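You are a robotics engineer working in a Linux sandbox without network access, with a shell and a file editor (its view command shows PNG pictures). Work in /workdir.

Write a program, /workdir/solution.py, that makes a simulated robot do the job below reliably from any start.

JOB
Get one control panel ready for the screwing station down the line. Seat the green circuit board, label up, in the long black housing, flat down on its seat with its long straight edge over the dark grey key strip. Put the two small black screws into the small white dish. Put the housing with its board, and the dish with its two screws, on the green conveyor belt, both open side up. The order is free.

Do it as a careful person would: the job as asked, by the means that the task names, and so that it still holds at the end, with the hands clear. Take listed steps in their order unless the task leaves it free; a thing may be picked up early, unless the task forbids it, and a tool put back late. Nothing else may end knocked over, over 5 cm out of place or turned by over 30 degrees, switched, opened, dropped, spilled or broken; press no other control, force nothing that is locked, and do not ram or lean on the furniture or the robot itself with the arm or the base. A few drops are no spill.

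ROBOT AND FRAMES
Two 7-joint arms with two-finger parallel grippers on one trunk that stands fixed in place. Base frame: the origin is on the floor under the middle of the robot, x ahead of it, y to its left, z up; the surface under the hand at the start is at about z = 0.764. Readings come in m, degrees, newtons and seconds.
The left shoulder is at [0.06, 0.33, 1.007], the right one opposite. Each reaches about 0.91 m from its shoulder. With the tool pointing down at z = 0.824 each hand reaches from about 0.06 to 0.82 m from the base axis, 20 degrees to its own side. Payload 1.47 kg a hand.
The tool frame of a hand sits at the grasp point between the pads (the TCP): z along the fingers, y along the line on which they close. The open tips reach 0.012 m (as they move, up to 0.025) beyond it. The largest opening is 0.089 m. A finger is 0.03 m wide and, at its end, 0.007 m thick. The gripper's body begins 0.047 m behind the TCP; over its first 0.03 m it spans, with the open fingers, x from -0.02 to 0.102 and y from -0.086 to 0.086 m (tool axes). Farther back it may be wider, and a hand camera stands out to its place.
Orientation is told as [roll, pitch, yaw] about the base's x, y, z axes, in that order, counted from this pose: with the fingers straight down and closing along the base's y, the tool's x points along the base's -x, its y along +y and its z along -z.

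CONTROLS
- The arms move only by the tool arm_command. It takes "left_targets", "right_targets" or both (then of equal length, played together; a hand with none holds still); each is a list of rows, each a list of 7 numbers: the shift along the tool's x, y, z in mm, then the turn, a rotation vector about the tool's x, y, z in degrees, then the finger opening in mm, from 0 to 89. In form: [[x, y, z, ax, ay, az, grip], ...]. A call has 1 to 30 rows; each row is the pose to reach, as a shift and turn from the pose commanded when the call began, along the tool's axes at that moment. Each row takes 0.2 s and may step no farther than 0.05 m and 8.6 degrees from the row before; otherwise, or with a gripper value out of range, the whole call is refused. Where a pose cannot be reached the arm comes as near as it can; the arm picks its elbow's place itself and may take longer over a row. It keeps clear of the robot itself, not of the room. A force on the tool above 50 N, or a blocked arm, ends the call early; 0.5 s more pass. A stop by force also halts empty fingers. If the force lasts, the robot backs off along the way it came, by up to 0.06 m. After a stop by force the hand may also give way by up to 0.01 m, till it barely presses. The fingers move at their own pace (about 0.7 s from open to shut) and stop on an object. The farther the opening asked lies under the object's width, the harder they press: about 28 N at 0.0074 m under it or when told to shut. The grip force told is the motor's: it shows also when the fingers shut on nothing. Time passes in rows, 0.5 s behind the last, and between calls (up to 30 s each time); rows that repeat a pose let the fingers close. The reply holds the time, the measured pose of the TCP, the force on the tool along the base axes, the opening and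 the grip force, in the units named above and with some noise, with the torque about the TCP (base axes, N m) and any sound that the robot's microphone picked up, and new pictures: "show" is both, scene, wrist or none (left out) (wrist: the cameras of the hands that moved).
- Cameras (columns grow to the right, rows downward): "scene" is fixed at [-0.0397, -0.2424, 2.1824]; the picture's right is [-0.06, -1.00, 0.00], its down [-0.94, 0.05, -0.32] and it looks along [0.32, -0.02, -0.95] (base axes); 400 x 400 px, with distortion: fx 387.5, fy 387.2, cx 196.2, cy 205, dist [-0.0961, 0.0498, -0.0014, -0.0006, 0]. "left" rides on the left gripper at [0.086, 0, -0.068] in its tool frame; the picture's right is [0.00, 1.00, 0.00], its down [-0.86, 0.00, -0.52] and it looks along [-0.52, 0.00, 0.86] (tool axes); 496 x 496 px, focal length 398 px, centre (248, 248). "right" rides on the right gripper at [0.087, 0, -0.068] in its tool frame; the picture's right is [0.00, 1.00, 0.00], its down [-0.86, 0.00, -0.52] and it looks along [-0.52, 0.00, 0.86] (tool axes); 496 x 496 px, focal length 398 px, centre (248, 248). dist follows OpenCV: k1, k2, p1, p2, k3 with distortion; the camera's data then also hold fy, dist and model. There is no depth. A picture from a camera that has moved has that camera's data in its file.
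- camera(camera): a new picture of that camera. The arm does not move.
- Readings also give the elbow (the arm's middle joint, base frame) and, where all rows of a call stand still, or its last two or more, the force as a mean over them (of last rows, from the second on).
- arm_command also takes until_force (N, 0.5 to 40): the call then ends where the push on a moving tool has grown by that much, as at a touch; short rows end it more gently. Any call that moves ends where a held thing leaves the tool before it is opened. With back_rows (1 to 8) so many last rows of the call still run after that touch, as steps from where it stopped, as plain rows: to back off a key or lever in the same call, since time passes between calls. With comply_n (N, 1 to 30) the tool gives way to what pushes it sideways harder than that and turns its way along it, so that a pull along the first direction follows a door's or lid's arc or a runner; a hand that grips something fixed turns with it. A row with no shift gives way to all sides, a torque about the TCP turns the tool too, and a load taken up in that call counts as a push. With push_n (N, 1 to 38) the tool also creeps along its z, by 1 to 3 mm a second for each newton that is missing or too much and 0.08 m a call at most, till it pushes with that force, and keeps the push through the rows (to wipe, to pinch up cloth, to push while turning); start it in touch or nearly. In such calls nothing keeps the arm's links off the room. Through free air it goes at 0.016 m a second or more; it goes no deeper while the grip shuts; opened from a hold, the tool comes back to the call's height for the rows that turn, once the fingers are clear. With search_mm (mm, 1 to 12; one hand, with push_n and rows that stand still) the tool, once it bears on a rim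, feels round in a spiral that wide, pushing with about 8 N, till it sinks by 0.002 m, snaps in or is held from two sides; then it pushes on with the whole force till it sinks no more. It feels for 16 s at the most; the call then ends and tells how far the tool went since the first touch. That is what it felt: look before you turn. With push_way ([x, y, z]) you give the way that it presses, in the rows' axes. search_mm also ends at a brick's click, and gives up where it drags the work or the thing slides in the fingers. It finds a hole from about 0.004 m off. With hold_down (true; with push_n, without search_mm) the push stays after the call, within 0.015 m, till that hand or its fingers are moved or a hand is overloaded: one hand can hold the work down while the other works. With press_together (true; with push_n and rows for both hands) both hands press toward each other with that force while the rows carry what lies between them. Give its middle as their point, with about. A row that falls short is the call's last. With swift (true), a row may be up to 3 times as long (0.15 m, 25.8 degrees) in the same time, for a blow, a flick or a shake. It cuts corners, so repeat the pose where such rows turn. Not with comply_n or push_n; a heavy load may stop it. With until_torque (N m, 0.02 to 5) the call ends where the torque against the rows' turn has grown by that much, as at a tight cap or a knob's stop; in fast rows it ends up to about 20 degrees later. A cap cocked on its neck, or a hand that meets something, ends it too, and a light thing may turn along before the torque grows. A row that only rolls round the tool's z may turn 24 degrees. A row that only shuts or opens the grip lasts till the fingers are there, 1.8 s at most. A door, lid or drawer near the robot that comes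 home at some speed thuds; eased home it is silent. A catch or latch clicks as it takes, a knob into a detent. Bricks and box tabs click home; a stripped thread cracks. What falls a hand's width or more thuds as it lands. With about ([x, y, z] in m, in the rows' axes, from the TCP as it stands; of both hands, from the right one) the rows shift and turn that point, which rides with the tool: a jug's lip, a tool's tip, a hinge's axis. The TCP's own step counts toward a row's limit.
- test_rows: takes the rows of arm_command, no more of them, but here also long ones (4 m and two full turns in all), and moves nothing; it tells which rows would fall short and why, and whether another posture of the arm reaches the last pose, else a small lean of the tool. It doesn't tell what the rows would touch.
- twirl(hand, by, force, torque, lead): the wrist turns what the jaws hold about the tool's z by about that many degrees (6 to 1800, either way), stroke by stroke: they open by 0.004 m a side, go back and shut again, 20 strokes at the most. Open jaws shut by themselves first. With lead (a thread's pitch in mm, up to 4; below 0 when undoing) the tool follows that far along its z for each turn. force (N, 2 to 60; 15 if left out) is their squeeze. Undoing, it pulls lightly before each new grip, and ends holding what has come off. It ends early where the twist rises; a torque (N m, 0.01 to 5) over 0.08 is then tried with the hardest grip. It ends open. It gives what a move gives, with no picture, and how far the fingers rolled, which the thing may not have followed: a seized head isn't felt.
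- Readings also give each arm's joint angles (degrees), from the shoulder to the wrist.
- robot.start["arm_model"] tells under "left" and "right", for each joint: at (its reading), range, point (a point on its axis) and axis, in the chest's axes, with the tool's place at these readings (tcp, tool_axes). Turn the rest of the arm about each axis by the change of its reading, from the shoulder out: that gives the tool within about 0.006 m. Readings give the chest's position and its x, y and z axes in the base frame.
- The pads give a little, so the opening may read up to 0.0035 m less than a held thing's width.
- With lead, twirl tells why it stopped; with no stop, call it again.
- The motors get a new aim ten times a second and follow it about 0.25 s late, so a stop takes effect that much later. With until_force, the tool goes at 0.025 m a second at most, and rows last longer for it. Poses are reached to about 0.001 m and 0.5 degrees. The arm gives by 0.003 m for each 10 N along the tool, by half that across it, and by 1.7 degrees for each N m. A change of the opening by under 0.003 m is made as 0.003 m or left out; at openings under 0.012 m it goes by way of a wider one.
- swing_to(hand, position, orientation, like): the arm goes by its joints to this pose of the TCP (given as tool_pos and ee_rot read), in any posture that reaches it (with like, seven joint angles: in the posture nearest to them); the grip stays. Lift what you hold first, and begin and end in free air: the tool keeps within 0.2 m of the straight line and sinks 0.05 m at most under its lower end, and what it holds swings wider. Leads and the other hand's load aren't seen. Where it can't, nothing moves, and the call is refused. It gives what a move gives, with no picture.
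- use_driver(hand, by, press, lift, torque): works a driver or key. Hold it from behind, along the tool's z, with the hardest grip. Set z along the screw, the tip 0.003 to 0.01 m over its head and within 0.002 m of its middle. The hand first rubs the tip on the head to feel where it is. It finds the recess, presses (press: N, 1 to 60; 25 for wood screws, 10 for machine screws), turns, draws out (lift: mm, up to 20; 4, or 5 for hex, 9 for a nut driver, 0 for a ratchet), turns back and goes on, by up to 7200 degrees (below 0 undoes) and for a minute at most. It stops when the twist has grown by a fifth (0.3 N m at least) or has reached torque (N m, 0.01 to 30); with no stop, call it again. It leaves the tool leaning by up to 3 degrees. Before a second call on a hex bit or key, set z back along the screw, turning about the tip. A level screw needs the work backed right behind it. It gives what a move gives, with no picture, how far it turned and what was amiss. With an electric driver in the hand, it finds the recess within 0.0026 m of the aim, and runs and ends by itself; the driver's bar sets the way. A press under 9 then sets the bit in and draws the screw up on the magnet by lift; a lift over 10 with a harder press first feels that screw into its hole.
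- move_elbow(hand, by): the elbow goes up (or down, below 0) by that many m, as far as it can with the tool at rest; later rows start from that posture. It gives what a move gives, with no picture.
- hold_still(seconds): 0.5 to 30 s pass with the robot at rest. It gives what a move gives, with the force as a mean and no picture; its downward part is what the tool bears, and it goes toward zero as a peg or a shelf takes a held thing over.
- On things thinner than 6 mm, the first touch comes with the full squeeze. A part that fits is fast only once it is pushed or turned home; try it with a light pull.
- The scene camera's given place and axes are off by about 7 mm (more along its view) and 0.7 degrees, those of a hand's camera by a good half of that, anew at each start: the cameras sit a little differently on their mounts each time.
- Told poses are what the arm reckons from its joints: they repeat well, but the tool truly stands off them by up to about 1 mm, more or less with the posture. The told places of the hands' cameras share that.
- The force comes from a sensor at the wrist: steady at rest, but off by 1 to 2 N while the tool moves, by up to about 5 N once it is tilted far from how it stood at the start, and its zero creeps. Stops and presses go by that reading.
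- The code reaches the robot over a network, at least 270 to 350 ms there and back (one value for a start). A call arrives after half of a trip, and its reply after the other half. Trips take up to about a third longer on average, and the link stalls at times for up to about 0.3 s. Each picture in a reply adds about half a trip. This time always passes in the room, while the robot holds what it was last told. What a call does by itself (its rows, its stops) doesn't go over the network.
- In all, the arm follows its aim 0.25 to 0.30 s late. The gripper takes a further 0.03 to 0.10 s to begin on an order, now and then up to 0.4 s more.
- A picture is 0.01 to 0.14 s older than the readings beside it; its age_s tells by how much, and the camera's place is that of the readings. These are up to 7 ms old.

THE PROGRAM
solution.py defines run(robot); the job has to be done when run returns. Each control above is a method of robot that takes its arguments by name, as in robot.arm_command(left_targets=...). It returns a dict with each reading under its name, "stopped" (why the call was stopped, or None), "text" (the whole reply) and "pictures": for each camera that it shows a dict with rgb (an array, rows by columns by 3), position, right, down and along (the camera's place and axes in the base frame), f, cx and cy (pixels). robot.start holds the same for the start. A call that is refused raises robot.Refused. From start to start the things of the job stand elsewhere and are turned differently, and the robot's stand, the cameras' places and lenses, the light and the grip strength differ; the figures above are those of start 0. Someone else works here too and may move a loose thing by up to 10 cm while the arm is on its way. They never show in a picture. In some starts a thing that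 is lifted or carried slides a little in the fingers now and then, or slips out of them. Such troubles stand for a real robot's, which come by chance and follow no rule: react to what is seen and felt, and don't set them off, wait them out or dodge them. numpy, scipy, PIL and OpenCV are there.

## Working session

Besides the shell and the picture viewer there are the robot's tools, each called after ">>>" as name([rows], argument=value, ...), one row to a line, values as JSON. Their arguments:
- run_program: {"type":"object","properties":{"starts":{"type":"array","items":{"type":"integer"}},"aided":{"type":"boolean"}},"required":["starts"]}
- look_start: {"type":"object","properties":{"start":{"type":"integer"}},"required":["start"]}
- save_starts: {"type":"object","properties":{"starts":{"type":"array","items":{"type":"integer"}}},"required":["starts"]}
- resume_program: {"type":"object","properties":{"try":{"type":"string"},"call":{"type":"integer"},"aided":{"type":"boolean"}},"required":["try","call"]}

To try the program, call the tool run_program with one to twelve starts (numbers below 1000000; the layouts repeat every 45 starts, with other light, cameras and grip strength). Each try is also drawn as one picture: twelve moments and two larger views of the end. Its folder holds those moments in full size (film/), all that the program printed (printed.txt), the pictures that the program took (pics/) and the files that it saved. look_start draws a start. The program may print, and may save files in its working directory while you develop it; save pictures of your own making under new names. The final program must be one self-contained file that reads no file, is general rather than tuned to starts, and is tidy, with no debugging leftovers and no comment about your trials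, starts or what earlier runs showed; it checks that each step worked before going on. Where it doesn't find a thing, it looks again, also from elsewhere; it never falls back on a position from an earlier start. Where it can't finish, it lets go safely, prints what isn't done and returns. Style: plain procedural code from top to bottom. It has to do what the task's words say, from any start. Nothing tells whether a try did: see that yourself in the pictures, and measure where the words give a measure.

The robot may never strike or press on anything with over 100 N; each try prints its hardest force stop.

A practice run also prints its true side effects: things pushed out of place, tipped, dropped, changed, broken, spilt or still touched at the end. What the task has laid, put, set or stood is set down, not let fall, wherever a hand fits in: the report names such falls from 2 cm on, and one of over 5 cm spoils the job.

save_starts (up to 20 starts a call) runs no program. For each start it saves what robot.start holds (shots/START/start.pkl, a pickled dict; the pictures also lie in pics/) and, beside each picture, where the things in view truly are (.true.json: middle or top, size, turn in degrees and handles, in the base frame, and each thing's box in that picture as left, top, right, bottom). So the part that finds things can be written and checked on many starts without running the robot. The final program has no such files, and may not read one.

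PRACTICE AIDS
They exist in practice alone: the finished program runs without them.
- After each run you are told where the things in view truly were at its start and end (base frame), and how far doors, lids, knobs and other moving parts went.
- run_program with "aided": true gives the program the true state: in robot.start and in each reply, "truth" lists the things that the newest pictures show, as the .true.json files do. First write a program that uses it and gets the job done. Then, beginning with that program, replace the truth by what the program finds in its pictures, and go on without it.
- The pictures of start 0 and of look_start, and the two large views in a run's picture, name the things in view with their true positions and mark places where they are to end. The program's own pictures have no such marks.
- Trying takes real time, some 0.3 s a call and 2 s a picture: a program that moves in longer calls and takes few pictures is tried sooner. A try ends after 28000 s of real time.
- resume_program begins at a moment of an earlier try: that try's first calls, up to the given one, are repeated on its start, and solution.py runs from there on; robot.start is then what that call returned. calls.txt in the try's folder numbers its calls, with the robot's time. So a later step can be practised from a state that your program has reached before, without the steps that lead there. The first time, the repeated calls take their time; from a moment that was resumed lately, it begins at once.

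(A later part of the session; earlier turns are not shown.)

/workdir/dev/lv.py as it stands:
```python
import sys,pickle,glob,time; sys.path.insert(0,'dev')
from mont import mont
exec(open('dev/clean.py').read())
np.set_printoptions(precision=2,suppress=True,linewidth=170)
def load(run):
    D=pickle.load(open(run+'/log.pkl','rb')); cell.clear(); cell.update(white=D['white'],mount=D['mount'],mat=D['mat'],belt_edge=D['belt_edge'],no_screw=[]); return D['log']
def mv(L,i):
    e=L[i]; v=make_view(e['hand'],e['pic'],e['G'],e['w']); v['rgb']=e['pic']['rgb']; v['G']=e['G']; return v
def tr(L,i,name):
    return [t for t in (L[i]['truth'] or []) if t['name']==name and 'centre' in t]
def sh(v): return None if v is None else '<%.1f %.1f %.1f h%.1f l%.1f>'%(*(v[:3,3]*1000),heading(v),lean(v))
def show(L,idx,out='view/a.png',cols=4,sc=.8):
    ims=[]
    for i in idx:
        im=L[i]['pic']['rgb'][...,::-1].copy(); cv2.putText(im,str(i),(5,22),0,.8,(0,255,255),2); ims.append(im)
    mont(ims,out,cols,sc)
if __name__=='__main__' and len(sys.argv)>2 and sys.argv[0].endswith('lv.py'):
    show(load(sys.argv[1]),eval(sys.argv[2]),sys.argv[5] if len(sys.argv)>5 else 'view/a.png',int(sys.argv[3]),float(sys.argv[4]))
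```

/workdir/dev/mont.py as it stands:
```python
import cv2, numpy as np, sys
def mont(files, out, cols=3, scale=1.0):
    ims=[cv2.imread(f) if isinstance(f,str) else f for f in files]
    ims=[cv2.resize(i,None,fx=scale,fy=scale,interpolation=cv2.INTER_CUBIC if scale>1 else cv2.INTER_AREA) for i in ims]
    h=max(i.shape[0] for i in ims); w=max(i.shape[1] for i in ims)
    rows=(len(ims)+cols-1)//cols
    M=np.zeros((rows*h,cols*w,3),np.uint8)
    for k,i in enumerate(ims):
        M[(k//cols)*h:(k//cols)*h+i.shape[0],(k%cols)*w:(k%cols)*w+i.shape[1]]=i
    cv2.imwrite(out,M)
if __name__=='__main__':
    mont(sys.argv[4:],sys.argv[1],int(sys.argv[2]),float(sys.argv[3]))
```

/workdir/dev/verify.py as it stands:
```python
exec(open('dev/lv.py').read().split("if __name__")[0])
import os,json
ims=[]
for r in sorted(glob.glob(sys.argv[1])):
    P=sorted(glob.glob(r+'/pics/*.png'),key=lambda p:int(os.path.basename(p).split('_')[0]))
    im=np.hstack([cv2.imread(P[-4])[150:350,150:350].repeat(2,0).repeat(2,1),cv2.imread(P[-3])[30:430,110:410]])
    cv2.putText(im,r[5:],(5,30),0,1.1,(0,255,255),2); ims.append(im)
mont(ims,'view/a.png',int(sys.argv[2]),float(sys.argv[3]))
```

>>> run_program(starts=[1001,1002,1003,1004,1005,1006,1007,1008,1009,1010])

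```text
start 1001: the program ran to its end; ended at 345 s after 165 calls; force stops 0; side effects: none; picture: runs/027_start1001/film.png
truly, at the start (base frame, m): circuit board middle [0.585, 0.116, 0.765], turned 3.0 degrees; board seat top [0.421, -0.248, 0.772], turned -90.0 degrees; screw dish top [0.572, -0.342, 0.762], turned -78.0 degrees; panel housing middle [0.419, -0.249, 0.775], turned -90.0 degrees; conveyor belt middle [0.285, -0.786, 0.728], turned -90.0 degrees; screw dish middle [0.572, -0.342, 0.769], turned -78.0 degrees; screwdriver bit middle [0.466, -0.478, 0.771], turned to -0.0 degrees (shut 0.0, open 360.0); screwdriver trigger middle [0.558, -0.48, 0.795], turned to -0.0 degrees (shut 0.0, open 9.0); torque ring middle [0.499, -0.478, 0.771], turned to -0.0 degrees (shut -90.0, open 90.0); electric screwdriver middle [0.593, -0.478, 0.771], turned -90.0 degrees; direction switch middle [0.665, -0.485, 0.791], slid to 0.005 (shut -0.005, open 0.005); silicone key strip middle [0.44, -0.249, 0.767], turned -90.0 degrees; broad dust brush middle [0.661, -0.04, 0.768], turned 92.0 degrees; screwdriver speed dial middle [0.843, -0.349, 0.82], turned to 45.0 degrees (shut -45.0, open 45.0)
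truly, at the end (base frame, m): circuit board middle [0.289, -0.708, 0.781], turned -89.0 degrees; board seat top [0.288, -0.709, 0.776], turned -90.0 degrees; screw dish top [0.417, -0.638, 0.766], turned -90.0 degrees; small black screw middle [0.418, -0.618, 0.77], turned 4.0 degrees; panel housing middle [0.286, -0.71, 0.779], turned -90.0 degrees; conveyor belt middle [0.285, -0.786, 0.728], turned -90.0 degrees; screw dish middle [0.417, -0.638, 0.773], turned -90.0 degrees; screwdriver bit middle [0.466, -0.478, 0.771], turned to -0.0 degrees (shut 0.0, open 360.0); torque ring middle [0.499, -0.478, 0.771], turned to -0.0 degrees (shut -90.0, open 90.0); lot card middle [0.416, 0.3, 0.761], turned -90.0 degrees; screwdriver trigger middle [0.558, -0.48, 0.795], turned to -0.0 degrees (shut 0.0, open 9.0); silicone key strip middle [0.543, 0.333, 0.768], turned -3.0 degrees; silicone key strip middle [0.539, 0.311, 0.768], turned -3.0 degrees; electric screwdriver middle [0.593, -0.478, 0.771], turned -90.0 degrees; key strip tray middle [0.54, 0.3, 0.771], turned -92.0 degrees; silicone key strip middle [0.543, 0.289, 0.768], turned -1.0 degrees
truly, parts that move: screwdriver bit turns from 0 (shut) to 360 (open) degrees: -0 at the start, -0 to -0 on the way, -0 at the end; screwdriver trigger turns from 0 (shut) to 9 (open) degrees: -0 at the start, -0 to -0 on the way, -0 at the end; torque ring turns from -90 (shut) to 90 (open) degrees: -0 at the start, -0 to -0 on the way, -0 at the end; direction switch slides from -5 (shut) to 5 (open) mm: 5 at the start, 5 to 5 on the way, 5 at the end; screwdriver speed dial turns from -45 (shut) to 45 (open) degrees: 45 at the start, 45 to 45 on the way, 45 at the end; tester power switch turns from -12 (shut) to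 12 (open) degrees: -12 at the start, -12 to -12 on the way, -12 at the end; test button slides from 0 (shut) to 4 (open) mm: -0 at the start, -0 to -0 on the way, -0 at the end; tester lid turns from 0 (shut) to 100 (open) degrees: -0 at the start, -0 to -0 on the way, -0 at the end
The panel and its screws are on the belt.

start 1002: the program ran to its end; ended at 294 s after 140 calls; force stops 0; side effects: none; picture: runs/027_start1002/film.png
truly, at the start (base frame, m): circuit board middle [0.497, 0.15, 0.765], turned 120.0 degrees; board seat top [0.421, -0.248, 0.772], turned -90.0 degrees; small black screw middle [0.475, -0.289, 0.762], turned -44.0 degrees; screw dish top [0.55, -0.393, 0.762], turned 28.0 degrees; small black screw middle [0.537, -0.097, 0.762], turned -125.0 degrees; panel housing middle [0.419, -0.249, 0.775], turned -90.0 degrees; conveyor belt middle [0.285, -0.786, 0.728], turned -90.0 degrees; screw dish middle [0.55, -0.393, 0.769], turned 28.0 degrees; screwdriver bit middle [0.466, -0.478, 0.771], turned to -0.0 degrees (shut 0.0, open 360.0); screwdriver trigger middle [0.558, -0.48, 0.795], turned to -0.0 degrees (shut 0.0, open 9.0); torque ring middle [0.499, -0.478, 0.771], turned to -0.0 degrees (shut -90.0, open 90.0); broad dust brush middle [0.661, -0.04, 0.768], turned 92.0 degrees; silicone key strip middle [0.44, -0.249, 0.767], turned -90.0 degrees; electric screwdriver middle [0.593, -0.478, 0.771], turned -90.0 degrees; direction switch middle [0.665, -0.484, 0.791], slid to 0.005 (shut -0.005, open 0.005); silicone key strip middle [0.537, 0.267, 0.768], turned -2.0 degrees
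truly, at the end (base frame, m): circuit board middle [0.28, -0.71, 0.781], turned -90.0 degrees; board seat top [0.279, -0.711, 0.776], turned -90.0 degrees; small black screw middle [0.403, -0.619, 0.773], turned -24.0 degrees; screw dish top [0.406, -0.638, 0.766], turned 90.0 degrees; small black screw middle [0.403, -0.653, 0.77], turned 2.0 degrees; panel housing middle [0.277, -0.712, 0.779], turned -90.0 degrees; conveyor belt middle [0.285, -0.786, 0.728], turned -90.0 degrees; screw dish middle [0.406, -0.638, 0.773], turned 90.0 degrees; screwdriver bit middle [0.466, -0.478, 0.771], turned to -0.0 degrees (shut 0.0, open 360.0); torque ring middle [0.499, -0.478, 0.771], turned to -0.0 degrees (shut -90.0, open 90.0); lot card middle [0.416, 0.3, 0.761], turned -90.0 degrees; silicone key strip middle [0.298, -0.712, 0.771], turned -90.0 degrees; screwdriver trigger middle [0.558, -0.48, 0.795], turned to -0.0 degrees (shut 0.0, open 9.0); silicone key strip middle [0.543, 0.333, 0.768], turned -3.0 degrees; silicone key strip middle [0.539, 0.311, 0.768], turned -3.0 degrees; electric screwdriver middle [0.593, -0.478, 0.771], turned -90.0 degrees
truly, parts that move: screwdriver bit turns from 0 (shut) to 360 (open) degrees: -0 at the start, -0 to -0 on the way, -0 at the end; screwdriver trigger turns from 0 (shut) to 9 (open) degrees: -0 at the start, -0 to -0 on the way, -0 at the end; torque ring turns from -90 (shut) to 90 (open) degrees: -0 at the start, -0 to -0 on the way, -0 at the end; direction switch slides from -5 (shut) to 5 (open) mm: 5 at the start, 5 to 5 on the way, 5 at the end; tester power switch turns from -12 (shut) to 12 (open) degrees: -12 at the start, -12 to -12 on the way, -12 at the end; test button slides from 0 (shut) to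 4 (open) mm: -0 at the start, -0 to -0 on the way, -0 at the end; tester lid turns from 0 (shut) to 100 (open) degrees: -0 at the start, -0 to -0 on the way, -0 at the end; screwdriver speed dial turns from -45 (shut) to 45 (open) degrees: 45 at the start, 45 to 45 on the way, 45 at the end
The panel and its screws are on the belt.

start 1003: the program ran to its end; ended at 258 s after 138 calls; force stops 0; side effects: none; picture: runs/027_start1003/film.png
truly, at the start (base frame, m): circuit board middle [0.473, 0.066, 0.765], turned -115.0 degrees; board seat top [0.371, -0.248, 0.772], turned -90.0 degrees; screw dish top [0.471, -0.214, 0.762], turned 41.0 degrees; panel housing middle [0.369, -0.249, 0.775], turned -90.0 degrees; conveyor belt middle [0.235, -0.786, 0.728], turned -90.0 degrees; screw dish middle [0.471, -0.214, 0.769], turned 41.0 degrees; screwdriver bit middle [0.416, -0.478, 0.771], turned to -0.0 degrees (shut 0.0, open 360.0); screwdriver trigger middle [0.508, -0.48, 0.795], turned to -0.0 degrees (shut 0.0, open 9.0); torque ring middle [0.449, -0.478, 0.771], turned to -0.0 degrees (shut -90.0, open 90.0); silicone key strip middle [0.39, -0.249, 0.767], turned -90.0 degrees; broad dust brush middle [0.611, -0.04, 0.768], turned 92.0 degrees; electric screwdriver middle [0.543, -0.478, 0.771], turned -90.0 degrees; direction switch middle [0.615, -0.485, 0.791], slid to 0.005 (shut -0.005, open 0.005)
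truly, at the end (base frame, m): circuit board middle [0.228, -0.71, 0.781], turned -90.0 degrees; board seat top [0.227, -0.71, 0.776], turned -90.0 degrees; small black screw middle [0.357, -0.658, 0.77], turned 177.0 degrees; screw dish top [0.355, -0.639, 0.766], turned 90.0 degrees; small black screw middle [0.355, -0.622, 0.773], turned -109.0 degrees; panel housing middle [0.226, -0.711, 0.779], turned -90.0 degrees; conveyor belt middle [0.235, -0.786, 0.728], turned -90.0 degrees; screw dish middle [0.355, -0.639, 0.773], turned 90.0 degrees; screwdriver bit middle [0.416, -0.478, 0.771], turned to -0.0 degrees (shut 0.0, open 360.0); torque ring middle [0.449, -0.478, 0.771], turned to -0.0 degrees (shut -90.0, open 90.0); screwdriver trigger middle [0.508, -0.48, 0.795], turned to -0.0 degrees (shut 0.0, open 9.0); lot card middle [0.366, 0.3, 0.761], turned -90.0 degrees; silicone key strip middle [0.493, 0.333, 0.768], turned -3.0 degrees; silicone key strip middle [0.489, 0.311, 0.768], turned -3.0 degrees; silicone key strip middle [0.247, -0.711, 0.771], turned -90.0 degrees; electric screwdriver middle [0.543, -0.478, 0.771], turned -90.0 degrees
truly, parts that move: screwdriver bit turns from 0 (shut) to 360 (open) degrees: -0 at the start, -0 to -0 on the way, -0 at the end; screwdriver trigger turns from 0 (shut) to 9 (open) degrees: -0 at the start, -0 to -0 on the way, -0 at the end; torque ring turns from -90 (shut) to 90 (open) degrees: -0 at the start, -0 to -0 on the way, -0 at the end; direction switch slides from -5 (shut) to 5 (open) mm: 5 at the start, 5 to 5 on the way, 5 at the end; tester power switch turns from -12 (shut) to 12 (open) degrees: -12 at the start, -12 to -12 on the way, -12 at the end; test button slides from 0 (shut)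 to 4 (open) mm: -0 at the start, -0 to -0 on the way, -0 at the end; tester lid turns from 0 (shut) to 100 (open) degrees: -0 at the start, -0 to -0 on the way, -0 at the end; counter reset button slides from 0 (shut) to 4 (open) mm: -0 at the start, -0 to -0 on the way, -0 at the end
The panel and its screws are on the belt.

start 1004: the program ran to its end; ended at 286 s after 138 calls; force stops 0; side effects: none; picture: runs/027_start1004/film.png
truly, at the start (base frame, m): circuit board middle [0.477, -0.01, 0.765], turned -166.0 degrees; board seat top [0.371, -0.248, 0.772], turned -90.0 degrees; small black screw middle [0.481, -0.268, 0.762], turned -16.0 degrees; screw dish top [0.603, -0.262, 0.762], turned 125.0 degrees; small black screw middle [0.345, 0.088, 0.762], turned 30.0 degrees; panel housing middle [0.369, -0.249, 0.775], turned -90.0 degrees; conveyor belt middle [0.235, -0.786, 0.728], turned -90.0 degrees; screw dish middle [0.603, -0.262, 0.769], turned 125.0 degrees; screwdriver bit middle [0.416, -0.478, 0.771], turned to -0.0 degrees (shut 0.0, open 360.0); torque ring middle [0.449, -0.478, 0.771], turned to -0.0 degrees (shut -90.0, open 90.0); screwdriver trigger middle [0.508, -0.48, 0.795], turned to -0.0 degrees (shut 0.0, open 9.0); electric screwdriver middle [0.543, -0.478, 0.771], turned -90.0 degrees; silicone key strip middle [0.39, -0.249, 0.767], turned -90.0 degrees; direction switch middle [0.615, -0.484, 0.791], slid to 0.005 (shut -0.005, open 0.005); broad dust brush middle [0.611, -0.04, 0.768], turned 92.0 degrees
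truly, at the end (base frame, m): circuit board middle [0.242, -0.712, 0.781], turned -89.0 degrees; board seat top [0.242, -0.713, 0.776], turned -89.0 degrees; small black screw middle [0.369, -0.65, 0.77], turned -171.0 degrees; screw dish top [0.37, -0.641, 0.766], turned 91.0 degrees; small black screw middle [0.371, -0.628, 0.77], turned 157.0 degrees; panel housing middle [0.24, -0.714, 0.779], turned -89.0 degrees; conveyor belt middle [0.235, -0.786, 0.728], turned -90.0 degrees; screw dish middle [0.37, -0.641, 0.773], turned 91.0 degrees; screwdriver bit middle [0.416, -0.478, 0.771], turned to -0.0 degrees (shut 0.0, open 360.0); torque ring middle [0.449, -0.478, 0.771], turned to -0.0 degrees (shut -90.0, open 90.0); screwdriver trigger middle [0.508, -0.48, 0.795], turned to -0.0 degrees (shut 0.0, open 9.0); lot card middle [0.366, 0.3, 0.761], turned -90.0 degrees; silicone key strip middle [0.493, 0.333, 0.768], turned -3.0 degrees; silicone key strip middle [0.262, -0.714, 0.771], turned -89.0 degrees; silicone key strip middle [0.489, 0.311, 0.768], turned -3.0 degrees; electric screwdriver middle [0.543, -0.478, 0.771], turned -90.0 degrees
truly, parts that move: screwdriver bit turns from 0 (shut) to 360 (open) degrees: -0 at the start, -0 to -0 on the way, -0 at the end; torque ring turns from -90 (shut) to 90 (open) degrees: -0 at the start, -0 to -0 on the way, -0 at the end; screwdriver trigger turns from 0 (shut) to 9 (open) degrees: -0 at the start, -0 to -0 on the way, -0 at the end; direction switch slides from -5 (shut) to 5 (open) mm: 5 at the start, 5 to 5 on the way, 5 at the end; tester power switch turns from -12 (shut) to 12 (open) degrees: -12 at the start, -12 to -12 on the way, -12 at the end; test button slides from 0 (shut) to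 4 (open) mm: -0 at the start, -0 to -0 on the way, -0 at the end; screwdriver speed dial turns from -45 (shut) to 45 (open) degrees: 45 at the start, 45 to 45 on the way, 45 at the end; supply power switch turns from -12 (shut) to 12 (open) degrees: 12 at the start, 12 to 12 on the way, 12 at the end
The panel and its screws are on the belt.

start 1005: the program ran to its end; ended at 336 s after 170 calls; force stops 0; side effects: none; picture: runs/027_start1005/film.png
truly, at the start (base frame, m): circuit board middle [0.54, -0.039, 0.765], turned -177.0 degrees; board seat top [0.421, -0.248, 0.772], turned -90.0 degrees; screw dish top [0.617, -0.282, 0.762], turned -2.0 degrees; small black screw middle [0.537, -0.145, 0.762], turned -158.0 degrees; panel housing middle [0.419, -0.249, 0.775], turned -90.0 degrees; conveyor belt middle [0.285, -0.786, 0.728], turned -90.0 degrees; screw dish middle [0.617, -0.282, 0.769], turned -2.0 degrees; screwdriver bit middle [0.466, -0.478, 0.771], turned to -0.0 degrees (shut 0.0, open 360.0); screwdriver trigger middle [0.558, -0.48, 0.795], turned to -0.0 degrees (shut 0.0, open 9.0); torque ring middle [0.499, -0.478, 0.771], turned to -0.0 degrees (shut -90.0, open 90.0); silicone key strip middle [0.44, -0.249, 0.767], turned -90.0 degrees; electric screwdriver middle [0.593, -0.478, 0.771], turned -90.0 degrees; broad dust brush middle [0.661, -0.04, 0.768], turned 92.0 degrees; direction switch middle [0.665, -0.484, 0.791], slid to 0.005 (shut -0.005, open 0.005); screwdriver cord middle [0.774, -0.194, 0.757]; silicone key strip middle [0.537, 0.267, 0.768], turned -2.0 degrees
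truly, at the end (base frame, m): circuit board middle [0.284, -0.714, 0.781], turned -90.0 degrees; board seat top [0.285, -0.715, 0.776], turned -90.0 degrees; small black screw middle [0.413, -0.626, 0.77], turned -1.0 degrees; screw dish top [0.412, -0.643, 0.766], turned -90.0 degrees; small black screw middle [0.414, -0.662, 0.77], turned 20.0 degrees; panel housing middle [0.283, -0.716, 0.779], turned -90.0 degrees; conveyor belt middle [0.285, -0.786, 0.728], turned -90.0 degrees; screw dish middle [0.412, -0.643, 0.773], turned -90.0 degrees; screwdriver bit middle [0.466, -0.478, 0.771], turned to -0.0 degrees (shut 0.0, open 360.0); torque ring middle [0.499, -0.478, 0.771], turned to -0.0 degrees (shut -90.0, open 90.0); silicone key strip middle [0.304, -0.716, 0.771], turned -89.0 degrees; screwdriver trigger middle [0.558, -0.48, 0.795], turned to -0.0 degrees (shut 0.0, open 9.0); electric screwdriver middle [0.593, -0.478, 0.771], turned -90.0 degrees; key strip tray middle [0.54, 0.3, 0.771], turned -92.0 degrees; silicone key strip middle [0.537, 0.267, 0.768], turned -2.0 degrees
truly, parts that move: screwdriver bit turns from 0 (shut) to 360 (open) degrees: -0 at the start, -0 to -0 on the way, -0 at the end; screwdriver trigger turns from 0 (shut) to 9 (open) degrees: -0 at the start, -0 to -0 on the way, -0 at the end; torque ring turns from -90 (shut) to 90 (open) degrees: -0 at the start, -0 to -0 on the way, -0 at the end; direction switch slides from -5 (shut) to 5 (open) mm: 5 at the start, 5 to 5 on the way, 5 at the end; tester power switch turns from -12 (shut) to 12 (open) degrees: -12 at the start, -12 to -12 on the way, -12 at the end; counter reset button slides from 0 (shut) to 4 (open) mm: -0 at the start, -0 to -0 on the way, -0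 at the end; screwdriver speed dial turns from -45 (shut) to 45 (open) degrees: 45 at the start, 45 to 45 on the way, 45 at the end; supply power switch turns from -12 (shut) to 12 (open) degrees: 12 at the start, 12 to 12 on the way, 12 at the end
Setback: the right hand was stopped in row 2 (right hand): the held thing left the tool; the commanded pose is now the measured one
The panel and its screws are on the belt.

start 1006: the program ran to its end; ended at 281 s after 137 calls; force stops 0; side effects: none; picture: runs/027_start1006/film.png
truly, at the start (base frame, m): circuit board middle [0.517, 0.093, 0.765], turned 3.0 degrees; board seat top [0.471, -0.248, 0.772], turned -90.0 degrees; small black screw middle [0.609, -0.098, 0.762], turned -68.0 degrees; screw dish top [0.697, -0.317, 0.762], turned -104.0 degrees; small black screw middle [0.521, -0.163, 0.762], turned -158.0 degrees; panel housing middle [0.469, -0.249, 0.775], turned -90.0 degrees; conveyor belt middle [0.335, -0.786, 0.728], turned -90.0 degrees; screw dish middle [0.697, -0.317, 0.769], turned -104.0 degrees; screwdriver bit middle [0.516, -0.478, 0.771], turned to -0.0 degrees (shut 0.0, open 360.0); silicone key strip middle [0.49, -0.249, 0.767], turned -90.0 degrees; torque ring middle [0.549, -0.478, 0.771], turned to -0.0 degrees (shut -90.0, open 90.0); screwdriver trigger middle [0.608, -0.48, 0.795], turned to -0.0 degrees (shut 0.0, open 9.0); broad dust brush middle [0.711, -0.04, 0.768], turned 92.0 degrees; silicone key strip middle [0.587, 0.267, 0.768], turned -2.0 degrees; lot card middle [0.466, 0.3, 0.761], turned -90.0 degrees; silicone key strip middle [0.593, 0.289, 0.768], turned -1.0 degrees
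truly, at the end (base frame, m): circuit board middle [0.327, -0.71, 0.781], turned -91.0 degrees; board seat top [0.327, -0.711, 0.776], turned -90.0 degrees; small black screw middle [0.454, -0.656, 0.77], turned -4.0 degrees; screw dish top [0.455, -0.64, 0.766], turned -90.0 degrees; small black screw middle [0.455, -0.624, 0.77], turned -175.0 degrees; panel housing middle [0.325, -0.712, 0.779], turned -90.0 degrees; conveyor belt middle [0.335, -0.786, 0.728], turned -90.0 degrees; screw dish middle [0.455, -0.64, 0.773], turned -90.0 degrees; silicone key strip middle [0.346, -0.712, 0.771], turned -90.0 degrees; screwdriver bit middle [0.516, -0.478, 0.771], turned to -0.0 degrees (shut 0.0, open 360.0); lot card middle [0.466, 0.3, 0.761], turned -90.0 degrees; torque ring middle [0.549, -0.478, 0.771], turned to -0.0 degrees (shut -90.0, open 90.0); screwdriver trigger middle [0.608, -0.48, 0.795], turned to -0.0 degrees (shut 0.0, open 9.0); silicone key strip middle [0.593, 0.333, 0.768], turned -3.0 degrees; silicone key strip middle [0.589, 0.311, 0.768], turned -3.0 degrees; key strip tray middle [0.59, 0.3, 0.771], turned -92.0 degrees
truly, parts that move: screwdriver bit turns from 0 (shut) to 360 (open) degrees: -0 at the start, -0 to -0 on the way, -0 at the end; torque ring turns from -90 (shut) to 90 (open) degrees: -0 at the start, -0 to -0 on the way, -0 at the end; screwdriver trigger turns from 0 (shut) to 9 (open) degrees: -0 at the start, -0 to -0 on the way, -0 at the end; tester power switch turns from -12 (shut) to 12 (open) degrees: -12 at the start, -12 to -12 on the way, -12 at the end; direction switch slides from -5 (shut) to 5 (open) mm: 5 at the start, 5 to 5 on the way, 5 at the end; counter reset button slides from 0 (shut) to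 4 (open) mm: -0 at the start, -0 to -0 on the way, -0 at the end; screwdriver speed dial turns from -45 (shut) to 45 (open) degrees: 45 at the start, 45 to 45 on the way, 45 at the end; supply power switch turns from -12 (shut) to 12 (open) degrees: 12 at the start, 12 to 12 on the way, 12 at the end
The panel and its screws are on the belt.

start 1007: the program ran to its end; ended at 288 s after 137 calls; force stops 0; side effects: none; picture: runs/027_start1007/film.png
truly, at the start (base frame, m): circuit board middle [0.537, -0.009, 0.765], turned 51.0 degrees; board seat top [0.471, -0.298, 0.772], turned -90.0 degrees; small black screw middle [0.434, -0.139, 0.762], turned 61.0 degrees; screw dish top [0.699, -0.373, 0.762], turned 76.0 degrees; panel housing middle [0.469, -0.299, 0.775], turned -90.0 degrees; conveyor belt middle [0.335, -0.836, 0.728], turned -90.0 degrees; screw dish middle [0.699, -0.373, 0.769], turned 76.0 degrees; broad dust brush middle [0.711, -0.09, 0.768], turned 92.0 degrees; silicone key strip middle [0.49, -0.299, 0.767], turned -90.0 degrees; silicone key strip middle [0.587, 0.217, 0.768], turned -2.0 degrees; screwdriver bit middle [0.516, -0.528, 0.771], turned to -0.0 degrees (shut 0.0, open 360.0); lot card middle [0.466, 0.25, 0.761], turned -90.0 degrees; silicone key strip middle [0.593, 0.239, 0.768], turned -1.0 degrees; torque ring middle [0.549, -0.528, 0.771], turned to -0.0 degrees (shut -90.0, open 90.0); key strip tray middle [0.59, 0.25, 0.771], turned -92.0 degrees; silicone key strip middle [0.589, 0.261, 0.768], turned -3.0 degrees
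truly, at the end (base frame, m): circuit board middle [0.336, -0.761, 0.781], turned -90.0 degrees; board seat top [0.336, -0.762, 0.776], turned -90.0 degrees; small black screw middle [0.465, -0.683, 0.77], turned 171.0 degrees; screw dish top [0.464, -0.691, 0.766], turned 90.0 degrees; panel housing middle [0.334, -0.763, 0.779], turned -90.0 degrees; conveyor belt middle [0.335, -0.836, 0.728], turned -90.0 degrees; screw dish middle [0.464, -0.691, 0.773], turned 90.0 degrees; screwdriver bit middle [0.516, -0.528, 0.771], turned to -0.0 degrees (shut 0.0, open 360.0); torque ring middle [0.549, -0.528, 0.771], turned to -0.0 degrees (shut -90.0, open 90.0); screwdriver trigger middle [0.608, -0.53, 0.795], turned to -0.0 degrees (shut 0.0, open 9.0); lot card middle [0.466, 0.25, 0.761], turned -90.0 degrees; electric screwdriver middle [0.643, -0.528, 0.771], turned -90.0 degrees; silicone key strip middle [0.593, 0.283, 0.768], turned -3.0 degrees; silicone key strip middle [0.589, 0.261, 0.768], turned -3.0 degrees; inspection stamp middle [0.5, 0.685, 0.792], turned 0.0 degrees; key strip tray middle [0.59, 0.25, 0.771], turned -92.0 degrees
truly, parts that move: screwdriver bit turns from 0 (shut) to 360 (open) degrees: -0 at the start, -0 to -0 on the way, -0 at the end; torque ring turns from -90 (shut) to 90 (open) degrees: -0 at the start, -0 to -0 on the way, -0 at the end; screwdriver trigger turns from 0 (shut) to 9 (open) degrees: -0 at the start, -0 to -0 on the way, -0 at the end; test button slides from 0 (shut) to 4 (open) mm: -0 at the start, -0 to -0 on the way, -0 at the end; tester power switch turns from -12 (shut) to 12 (open) degrees: -12 at the start, -12 to -12 on the way, -12 at the end; direction switch slides from -5 (shut) to 5 (open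) mm: 5 at the start, 5 to 5 on the way, 5 at the end; counter reset button slides from 0 (shut) to 4 (open) mm: -0 at the start, -0 to -0 on the way, -0 at the end; screwdriver speed dial turns from -45 (shut) to 45 (open) degrees: 45 at the start, 45 to 45 on the way, 45 at the end
The panel and its screws are on the belt.

start 1008: the program ran to its end; ended at 609 s after 299 calls; force stops 0; side effects: none; picture: runs/027_start1008/film.png
truly, at the start (base frame, m): circuit board middle [0.505, 0.074, 0.765], turned -170.0 degrees; board seat top [0.471, -0.248, 0.772], turned -90.0 degrees; screw dish top [0.606, -0.386, 0.762], turned 18.0 degrees; panel housing middle [0.469, -0.249, 0.775], turned -90.0 degrees; conveyor belt middle [0.335, -0.786, 0.728], turned -90.0 degrees; screw dish middle [0.606, -0.386, 0.769], turned 18.0 degrees; screwdriver bit middle [0.516, -0.478, 0.771], turned to -0.0 degrees (shut 0.0, open 360.0); torque ring middle [0.549, -0.478, 0.771], turned to -0.0 degrees (shut -90.0, open 90.0); silicone key strip middle [0.49, -0.249, 0.767], turned -90.0 degrees; screwdriver trigger middle [0.608, -0.48, 0.795], turned to -0.0 degrees (shut 0.0, open 9.0); broad dust brush middle [0.711, -0.04, 0.768], turned 92.0 degrees; electric screwdriver middle [0.643, -0.478, 0.771], turned -90.0 degrees; silicone key strip middle [0.587, 0.267, 0.768], turned -2.0 degrees; lot card middle [0.466, 0.3, 0.761], turned -90.0 degrees
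truly, at the end (base frame, m): circuit board middle [0.331, -0.709, 0.781], turned -90.0 degrees; board seat top [0.33, -0.709, 0.776], turned -90.0 degrees; small black screw middle [0.458, -0.625, 0.77], turned -5.0 degrees; screw dish top [0.458, -0.64, 0.766], turned -91.0 degrees; panel housing middle [0.328, -0.71, 0.779], turned -90.0 degrees; conveyor belt middle [0.335, -0.786, 0.728], turned -90.0 degrees; screw dish middle [0.458, -0.64, 0.773], turned -91.0 degrees; screwdriver bit middle [0.516, -0.478, 0.771], turned to -0.0 degrees (shut 0.0, open 360.0); lot card middle [0.466, 0.3, 0.761], turned -90.0 degrees; torque ring middle [0.549, -0.478, 0.771], turned to -0.0 degrees (shut -90.0, open 90.0); screwdriver trigger middle [0.608, -0.48, 0.795], turned to -0.0 degrees (shut 0.0, open 9.0); silicone key strip middle [0.593, 0.333, 0.768], turned -3.0 degrees; silicone key strip middle [0.589, 0.311, 0.768], turned -3.0 degrees; key strip tray middle [0.59, 0.3, 0.771], turned -92.0 degrees; silicone key strip middle [0.593, 0.289, 0.768], turned -1.0 degrees; electric screwdriver middle [0.643, -0.478, 0.771], turned -90.0 degrees
truly, parts that move: screwdriver bit turns from 0 (shut) to 360 (open) degrees: -0 at the start, -0 to -0 on the way, -0 at the end; torque ring turns from -90 (shut) to 90 (open) degrees: -0 at the start, -0 to -0 on the way, -0 at the end; screwdriver trigger turns from 0 (shut) to 9 (open) degrees: -0 at the start, -0 to -0 on the way, -0 at the end; tester power switch turns from -12 (shut) to 12 (open) degrees: -12 at the start, -12 to -12 on the way, -12 at the end; test button slides from 0 (shut) to 4 (open) mm: -0 at the start, -0 to -0 on the way, -0 at the end; tester lid turns from 0 (shut) to 100 (open) degrees: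 -0 at the start, -0 to -0 on the way, -0 at the end; direction switch slides from -5 (shut) to 5 (open) mm: 5 at the start, 5 to 5 on the way, 5 at the end; screwdriver speed dial turns from -45 (shut) to 45 (open) degrees: 45 at the start, 45 to 45 on the way, 45 at the end
Setback: the right hand was stopped in row 6 (right hand): the held thing left the tool; the commanded pose is now the measured one
Setback: a screw is not where it was
Setback: the right hand was stopped in row 6 (right hand): the held thing left the tool; the commanded pose is now the measured one
Setback: the right hand was stopped in row 10 (right hand): the held thing left the tool; the commanded pose is now the measured one
The panel and its screws are on the belt.

start 1009: the program ran to its end; ended at 274 s after 138 calls; force stops 0; side effects: none; picture: runs/027_start1009/film.png
truly, at the start (base frame, m): circuit board middle [0.5, 0.043, 0.765], turned -66.0 degrees; board seat top [0.371, -0.248, 0.772], turned -90.0 degrees; small black screw middle [0.377, -0.016, 0.762], turned 129.0 degrees; screw dish top [0.503, -0.367, 0.762], turned 22.0 degrees; panel housing middle [0.369, -0.249, 0.775], turned -90.0 degrees; conveyor belt middle [0.235, -0.786, 0.728], turned -90.0 degrees; screw dish middle [0.503, -0.367, 0.769], turned 22.0 degrees; broad dust brush middle [0.611, -0.04, 0.768], turned 92.0 degrees; silicone key strip middle [0.39, -0.249, 0.767], turned -90.0 degrees; screwdriver bit middle [0.416, -0.478, 0.771], turned to -0.0 degrees (shut 0.0, open 360.0); screwdriver trigger middle [0.508, -0.48, 0.795], turned to -0.0 degrees (shut 0.0, open 9.0); torque ring middle [0.449, -0.478, 0.771], turned to -0.0 degrees (shut -90.0, open 90.0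); screwdriver cord middle [0.724, -0.194, 0.757]; electric screwdriver middle [0.543, -0.478, 0.771], turned -90.0 degrees; tester power switch middle [0.751, 0.107, 0.808], turned to -12.0 degrees (shut -12.0, open 12.0); direction switch middle [0.615, -0.485, 0.791], slid to 0.005 (shut -0.005, open 0.005)
truly, at the end (base frame, m): circuit board middle [0.231, -0.707, 0.781], turned -90.0 degrees; board seat top [0.232, -0.706, 0.776], turned -90.0 degrees; small black screw middle [0.359, -0.619, 0.77], turned 157.0 degrees; screw dish top [0.359, -0.634, 0.766], turned 90.0 degrees; small black screw middle [0.36, -0.652, 0.77], turned 28.0 degrees; panel housing middle [0.23, -0.707, 0.779], turned -90.0 degrees; conveyor belt middle [0.235, -0.786, 0.728], turned -90.0 degrees; screw dish middle [0.359, -0.634, 0.773], turned 90.0 degrees; screwdriver bit middle [0.416, -0.478, 0.771], turned to -0.0 degrees (shut 0.0, open 360.0); torque ring middle [0.449, -0.478, 0.771], turned to -0.0 degrees (shut -90.0, open 90.0); screwdriver trigger middle [0.508, -0.48, 0.795], turned to -0.0 degrees (shut 0.0, open 9.0); lot card middle [0.366, 0.3, 0.761], turned -90.0 degrees; silicone key strip middle [0.493, 0.333, 0.768], turned -3.0 degrees; silicone key strip middle [0.251, -0.707, 0.771], turned -90.0 degrees; silicone key strip middle [0.489, 0.311, 0.768], turned -3.0 degrees; electric screwdriver middle [0.543, -0.478, 0.771], turned -90.0 degrees
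truly, parts that move: screwdriver bit turns from 0 (shut) to 360 (open) degrees: -0 at the start, -0 to -0 on the way, -0 at the end; screwdriver trigger turns from 0 (shut) to 9 (open) degrees: -0 at the start, -0 to -0 on the way, -0 at the end; torque ring turns from -90 (shut) to 90 (open) degrees: -0 at the start, -0 to -0 on the way, -0 at the end; tester power switch turns from -12 (shut) to 12 (open) degrees: -12 at the start, -12 to -12 on the way, -12 at the end; direction switch slides from -5 (shut) to 5 (open) mm: 5 at the start, 5 to 5 on the way, 5 at the end; tester lid turns from 0 (shut) to 100 (open) degrees: -0 at the start, -0 to -0 on the way, -0 at the end; test button slides from 0 (shut) to 4 (open) mm: -0 at the start, -0 to -0 on the way, -0 at the end; screwdriver speed dial turns from -45 (shut) to 45 (open) degrees: 45 at the start, 45 to 45 on the way, 45 at the end
The panel and its screws are on the belt.

start 1010: the program ran to its end; ended at 271 s after 137 calls; force stops 0; side effects: none; picture: runs/027_start1010/film.png
truly, at the start (base frame, m): circuit board middle [0.507, -0.078, 0.765], turned 145.0 degrees; board seat top [0.471, -0.298, 0.772], turned -90.0 degrees; small black screw middle [0.63, -0.431, 0.762], turned -119.0 degrees; screw dish top [0.636, -0.342, 0.762], turned 16.0 degrees; small black screw middle [0.537, -0.207, 0.762], turned 168.0 degrees; panel housing middle [0.469, -0.299, 0.775], turned -90.0 degrees; conveyor belt middle [0.335, -0.836, 0.728], turned -90.0 degrees; screw dish middle [0.636, -0.342, 0.769], turned 16.0 degrees; screwdriver bit middle [0.516, -0.528, 0.771], turned to -0.0 degrees (shut 0.0, open 360.0); torque ring middle [0.549, -0.528, 0.771], turned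 to -0.0 degrees (shut -90.0, open 90.0); screwdriver trigger middle [0.608, -0.53, 0.795], turned to -0.0 degrees (shut 0.0, open 9.0); silicone key strip middle [0.49, -0.299, 0.767], turned -90.0 degrees; electric screwdriver middle [0.643, -0.528, 0.771], turned -90.0 degrees; direction switch middle [0.715, -0.535, 0.791], slid to 0.005 (shut -0.005, open 0.005); silicone key strip middle [0.587, 0.217, 0.768], turned -2.0 degrees; broad dust brush middle [0.711, -0.09, 0.768], turned 92.0 degrees
truly, at the end (base frame, m): circuit board middle [0.33, -0.762, 0.781], turned -90.0 degrees; board seat top [0.329, -0.764, 0.776], turned -90.0 degrees; screw dish top [0.458, -0.692, 0.766], turned -90.0 degrees; small black screw middle [0.458, -0.706, 0.77], turned 21.0 degrees; panel housing middle [0.327, -0.765, 0.779], turned -90.0 degrees; conveyor belt middle [0.335, -0.836, 0.728], turned -90.0 degrees; screw dish middle [0.458, -0.692, 0.773], turned -90.0 degrees; screwdriver bit middle [0.516, -0.528, 0.771], turned to -0.0 degrees (shut 0.0, open 360.0); torque ring middle [0.549, -0.528, 0.771], turned to -0.0 degrees (shut -90.0, open 90.0); screwdriver trigger middle [0.608, -0.53, 0.795], turned to -0.0 degrees (shut 0.0, open 9.0); lot card middle [0.466, 0.25, 0.761], turned -90.0 degrees; electric screwdriver middle [0.643, -0.528, 0.771], turned -90.0 degrees; silicone key strip middle [0.593, 0.283, 0.768], turned -3.0 degrees; silicone key strip middle [0.589, 0.261, 0.768], turned -3.0 degrees; key strip tray middle [0.59, 0.25, 0.771], turned -92.0 degrees; silicone key strip middle [0.593, 0.239, 0.768], turned -1.0 degrees
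truly, parts that move: screwdriver bit turns from 0 (shut) to 360 (open) degrees: -0 at the start, -0 to -0 on the way, -0 at the end; torque ring turns from -90 (shut) to 90 (open) degrees: -0 at the start, -0 to -0 on the way, -0 at the end; screwdriver trigger turns from 0 (shut) to 9 (open) degrees: -0 at the start, -0 to -0 on the way, -0 at the end; direction switch slides from -5 (shut) to 5 (open) mm: 5 at the start, 5 to 5 on the way, 5 at the end; test button slides from 0 (shut) to 4 (open) mm: -0 at the start, -0 to -0 on the way, -0 at the end; tester power switch turns from -12 (shut) to 12 (open) degrees: -12 at the start, -12 to -12 on the way, -12 at the end; counter reset button slides from 0 (shut) to 4 (open) mm: -0 at the start, -0 to -0 on the way, -0 at the end; screwdriver speed dial turns from -45 (shut) to 45 (open) degrees: 45 at the start, 45 to 45 on the way, 45 at the end
The panel and its screws are on the belt.
```

```bash
cd /workdir && cp solution.py dev/good_027.py && python dev/verify.py 'runs/027*' 4 0.5; grep -n -i -B3 -A1 'left the tool\|thud' runs/027_start1008/calls.txt | cut -c1-140 | head -30; head -3 runs/027_start1008/calls.txt | cut -c1-200
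```

```text
1 3.8 s swing_to
2 5.9 s swing_to
3 9.0 s swing_to
```

View /workdir/view/a.png

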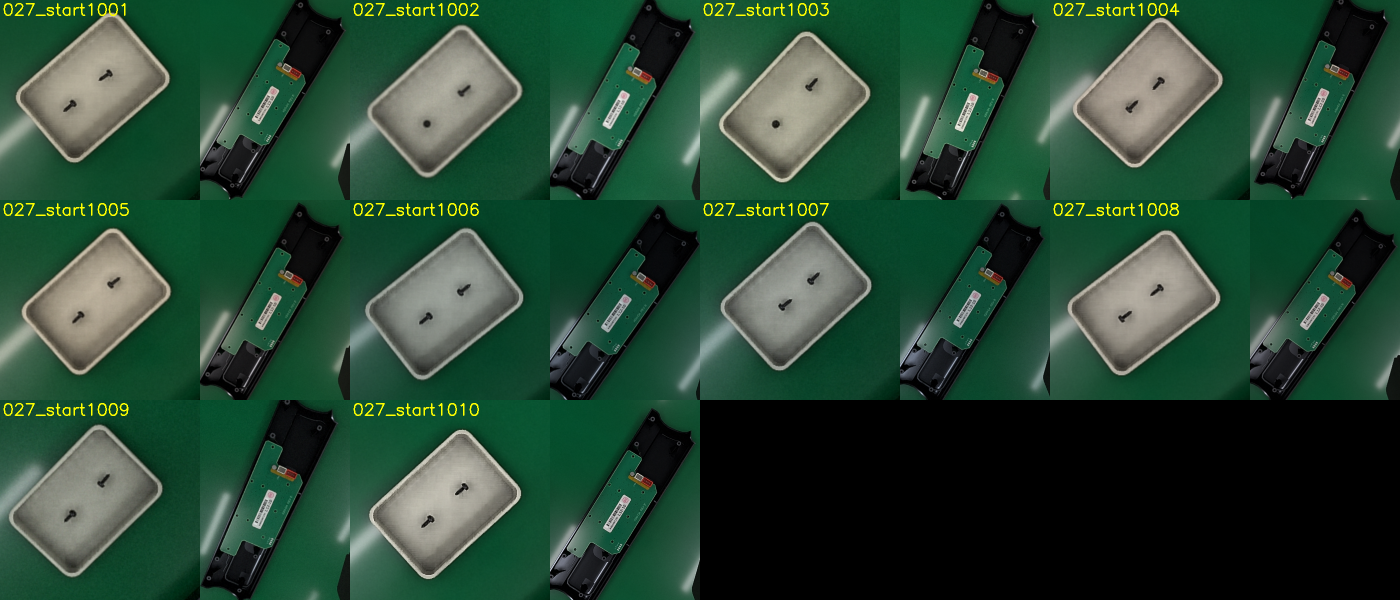

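View /workdir/runs/027_start1008/film.png

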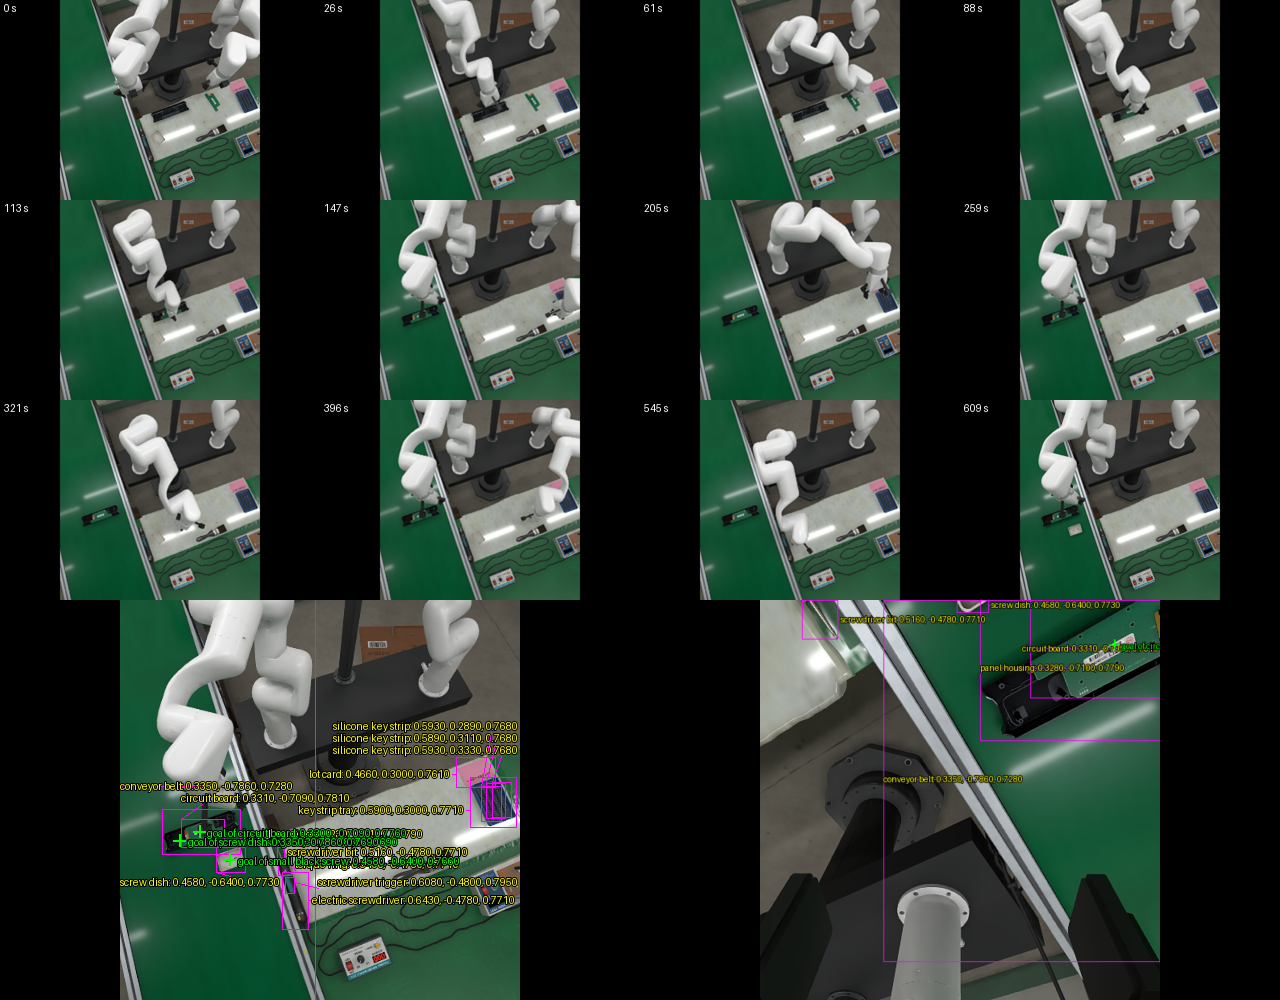

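```bash
cd /workdir && cat > dev/seq.py <<'E'
import sys,glob,os,cv2; sys.path.insert(0,'dev')
from mont import mont
ims=[]
for r,a,b in eval(sys.argv[1]):
    P=sorted(glob.glob(r+'/pics/*.png'),key=lambda p:int(os.path.basename(p).split('_')[0]))
    P=[p for p in P if not os.path.basename(p).startswith('000')]
    for i,p in list(enumerate(P))[a:b]:
        im=cv2.imread(p); cv2.putText(im,r[-4:]+' %d'%i,(5,50),0,1.7,(0,255,255),4); ims.append(im)
mont(ims,'view/a.png',int(sys.argv[2]),float(sys.argv[3]))
E
python dev/seq.py "[('runs/027_start1005',7,27),('runs/027_start1008',17,77)]" 12 0.23
```

```text
(no output)
```

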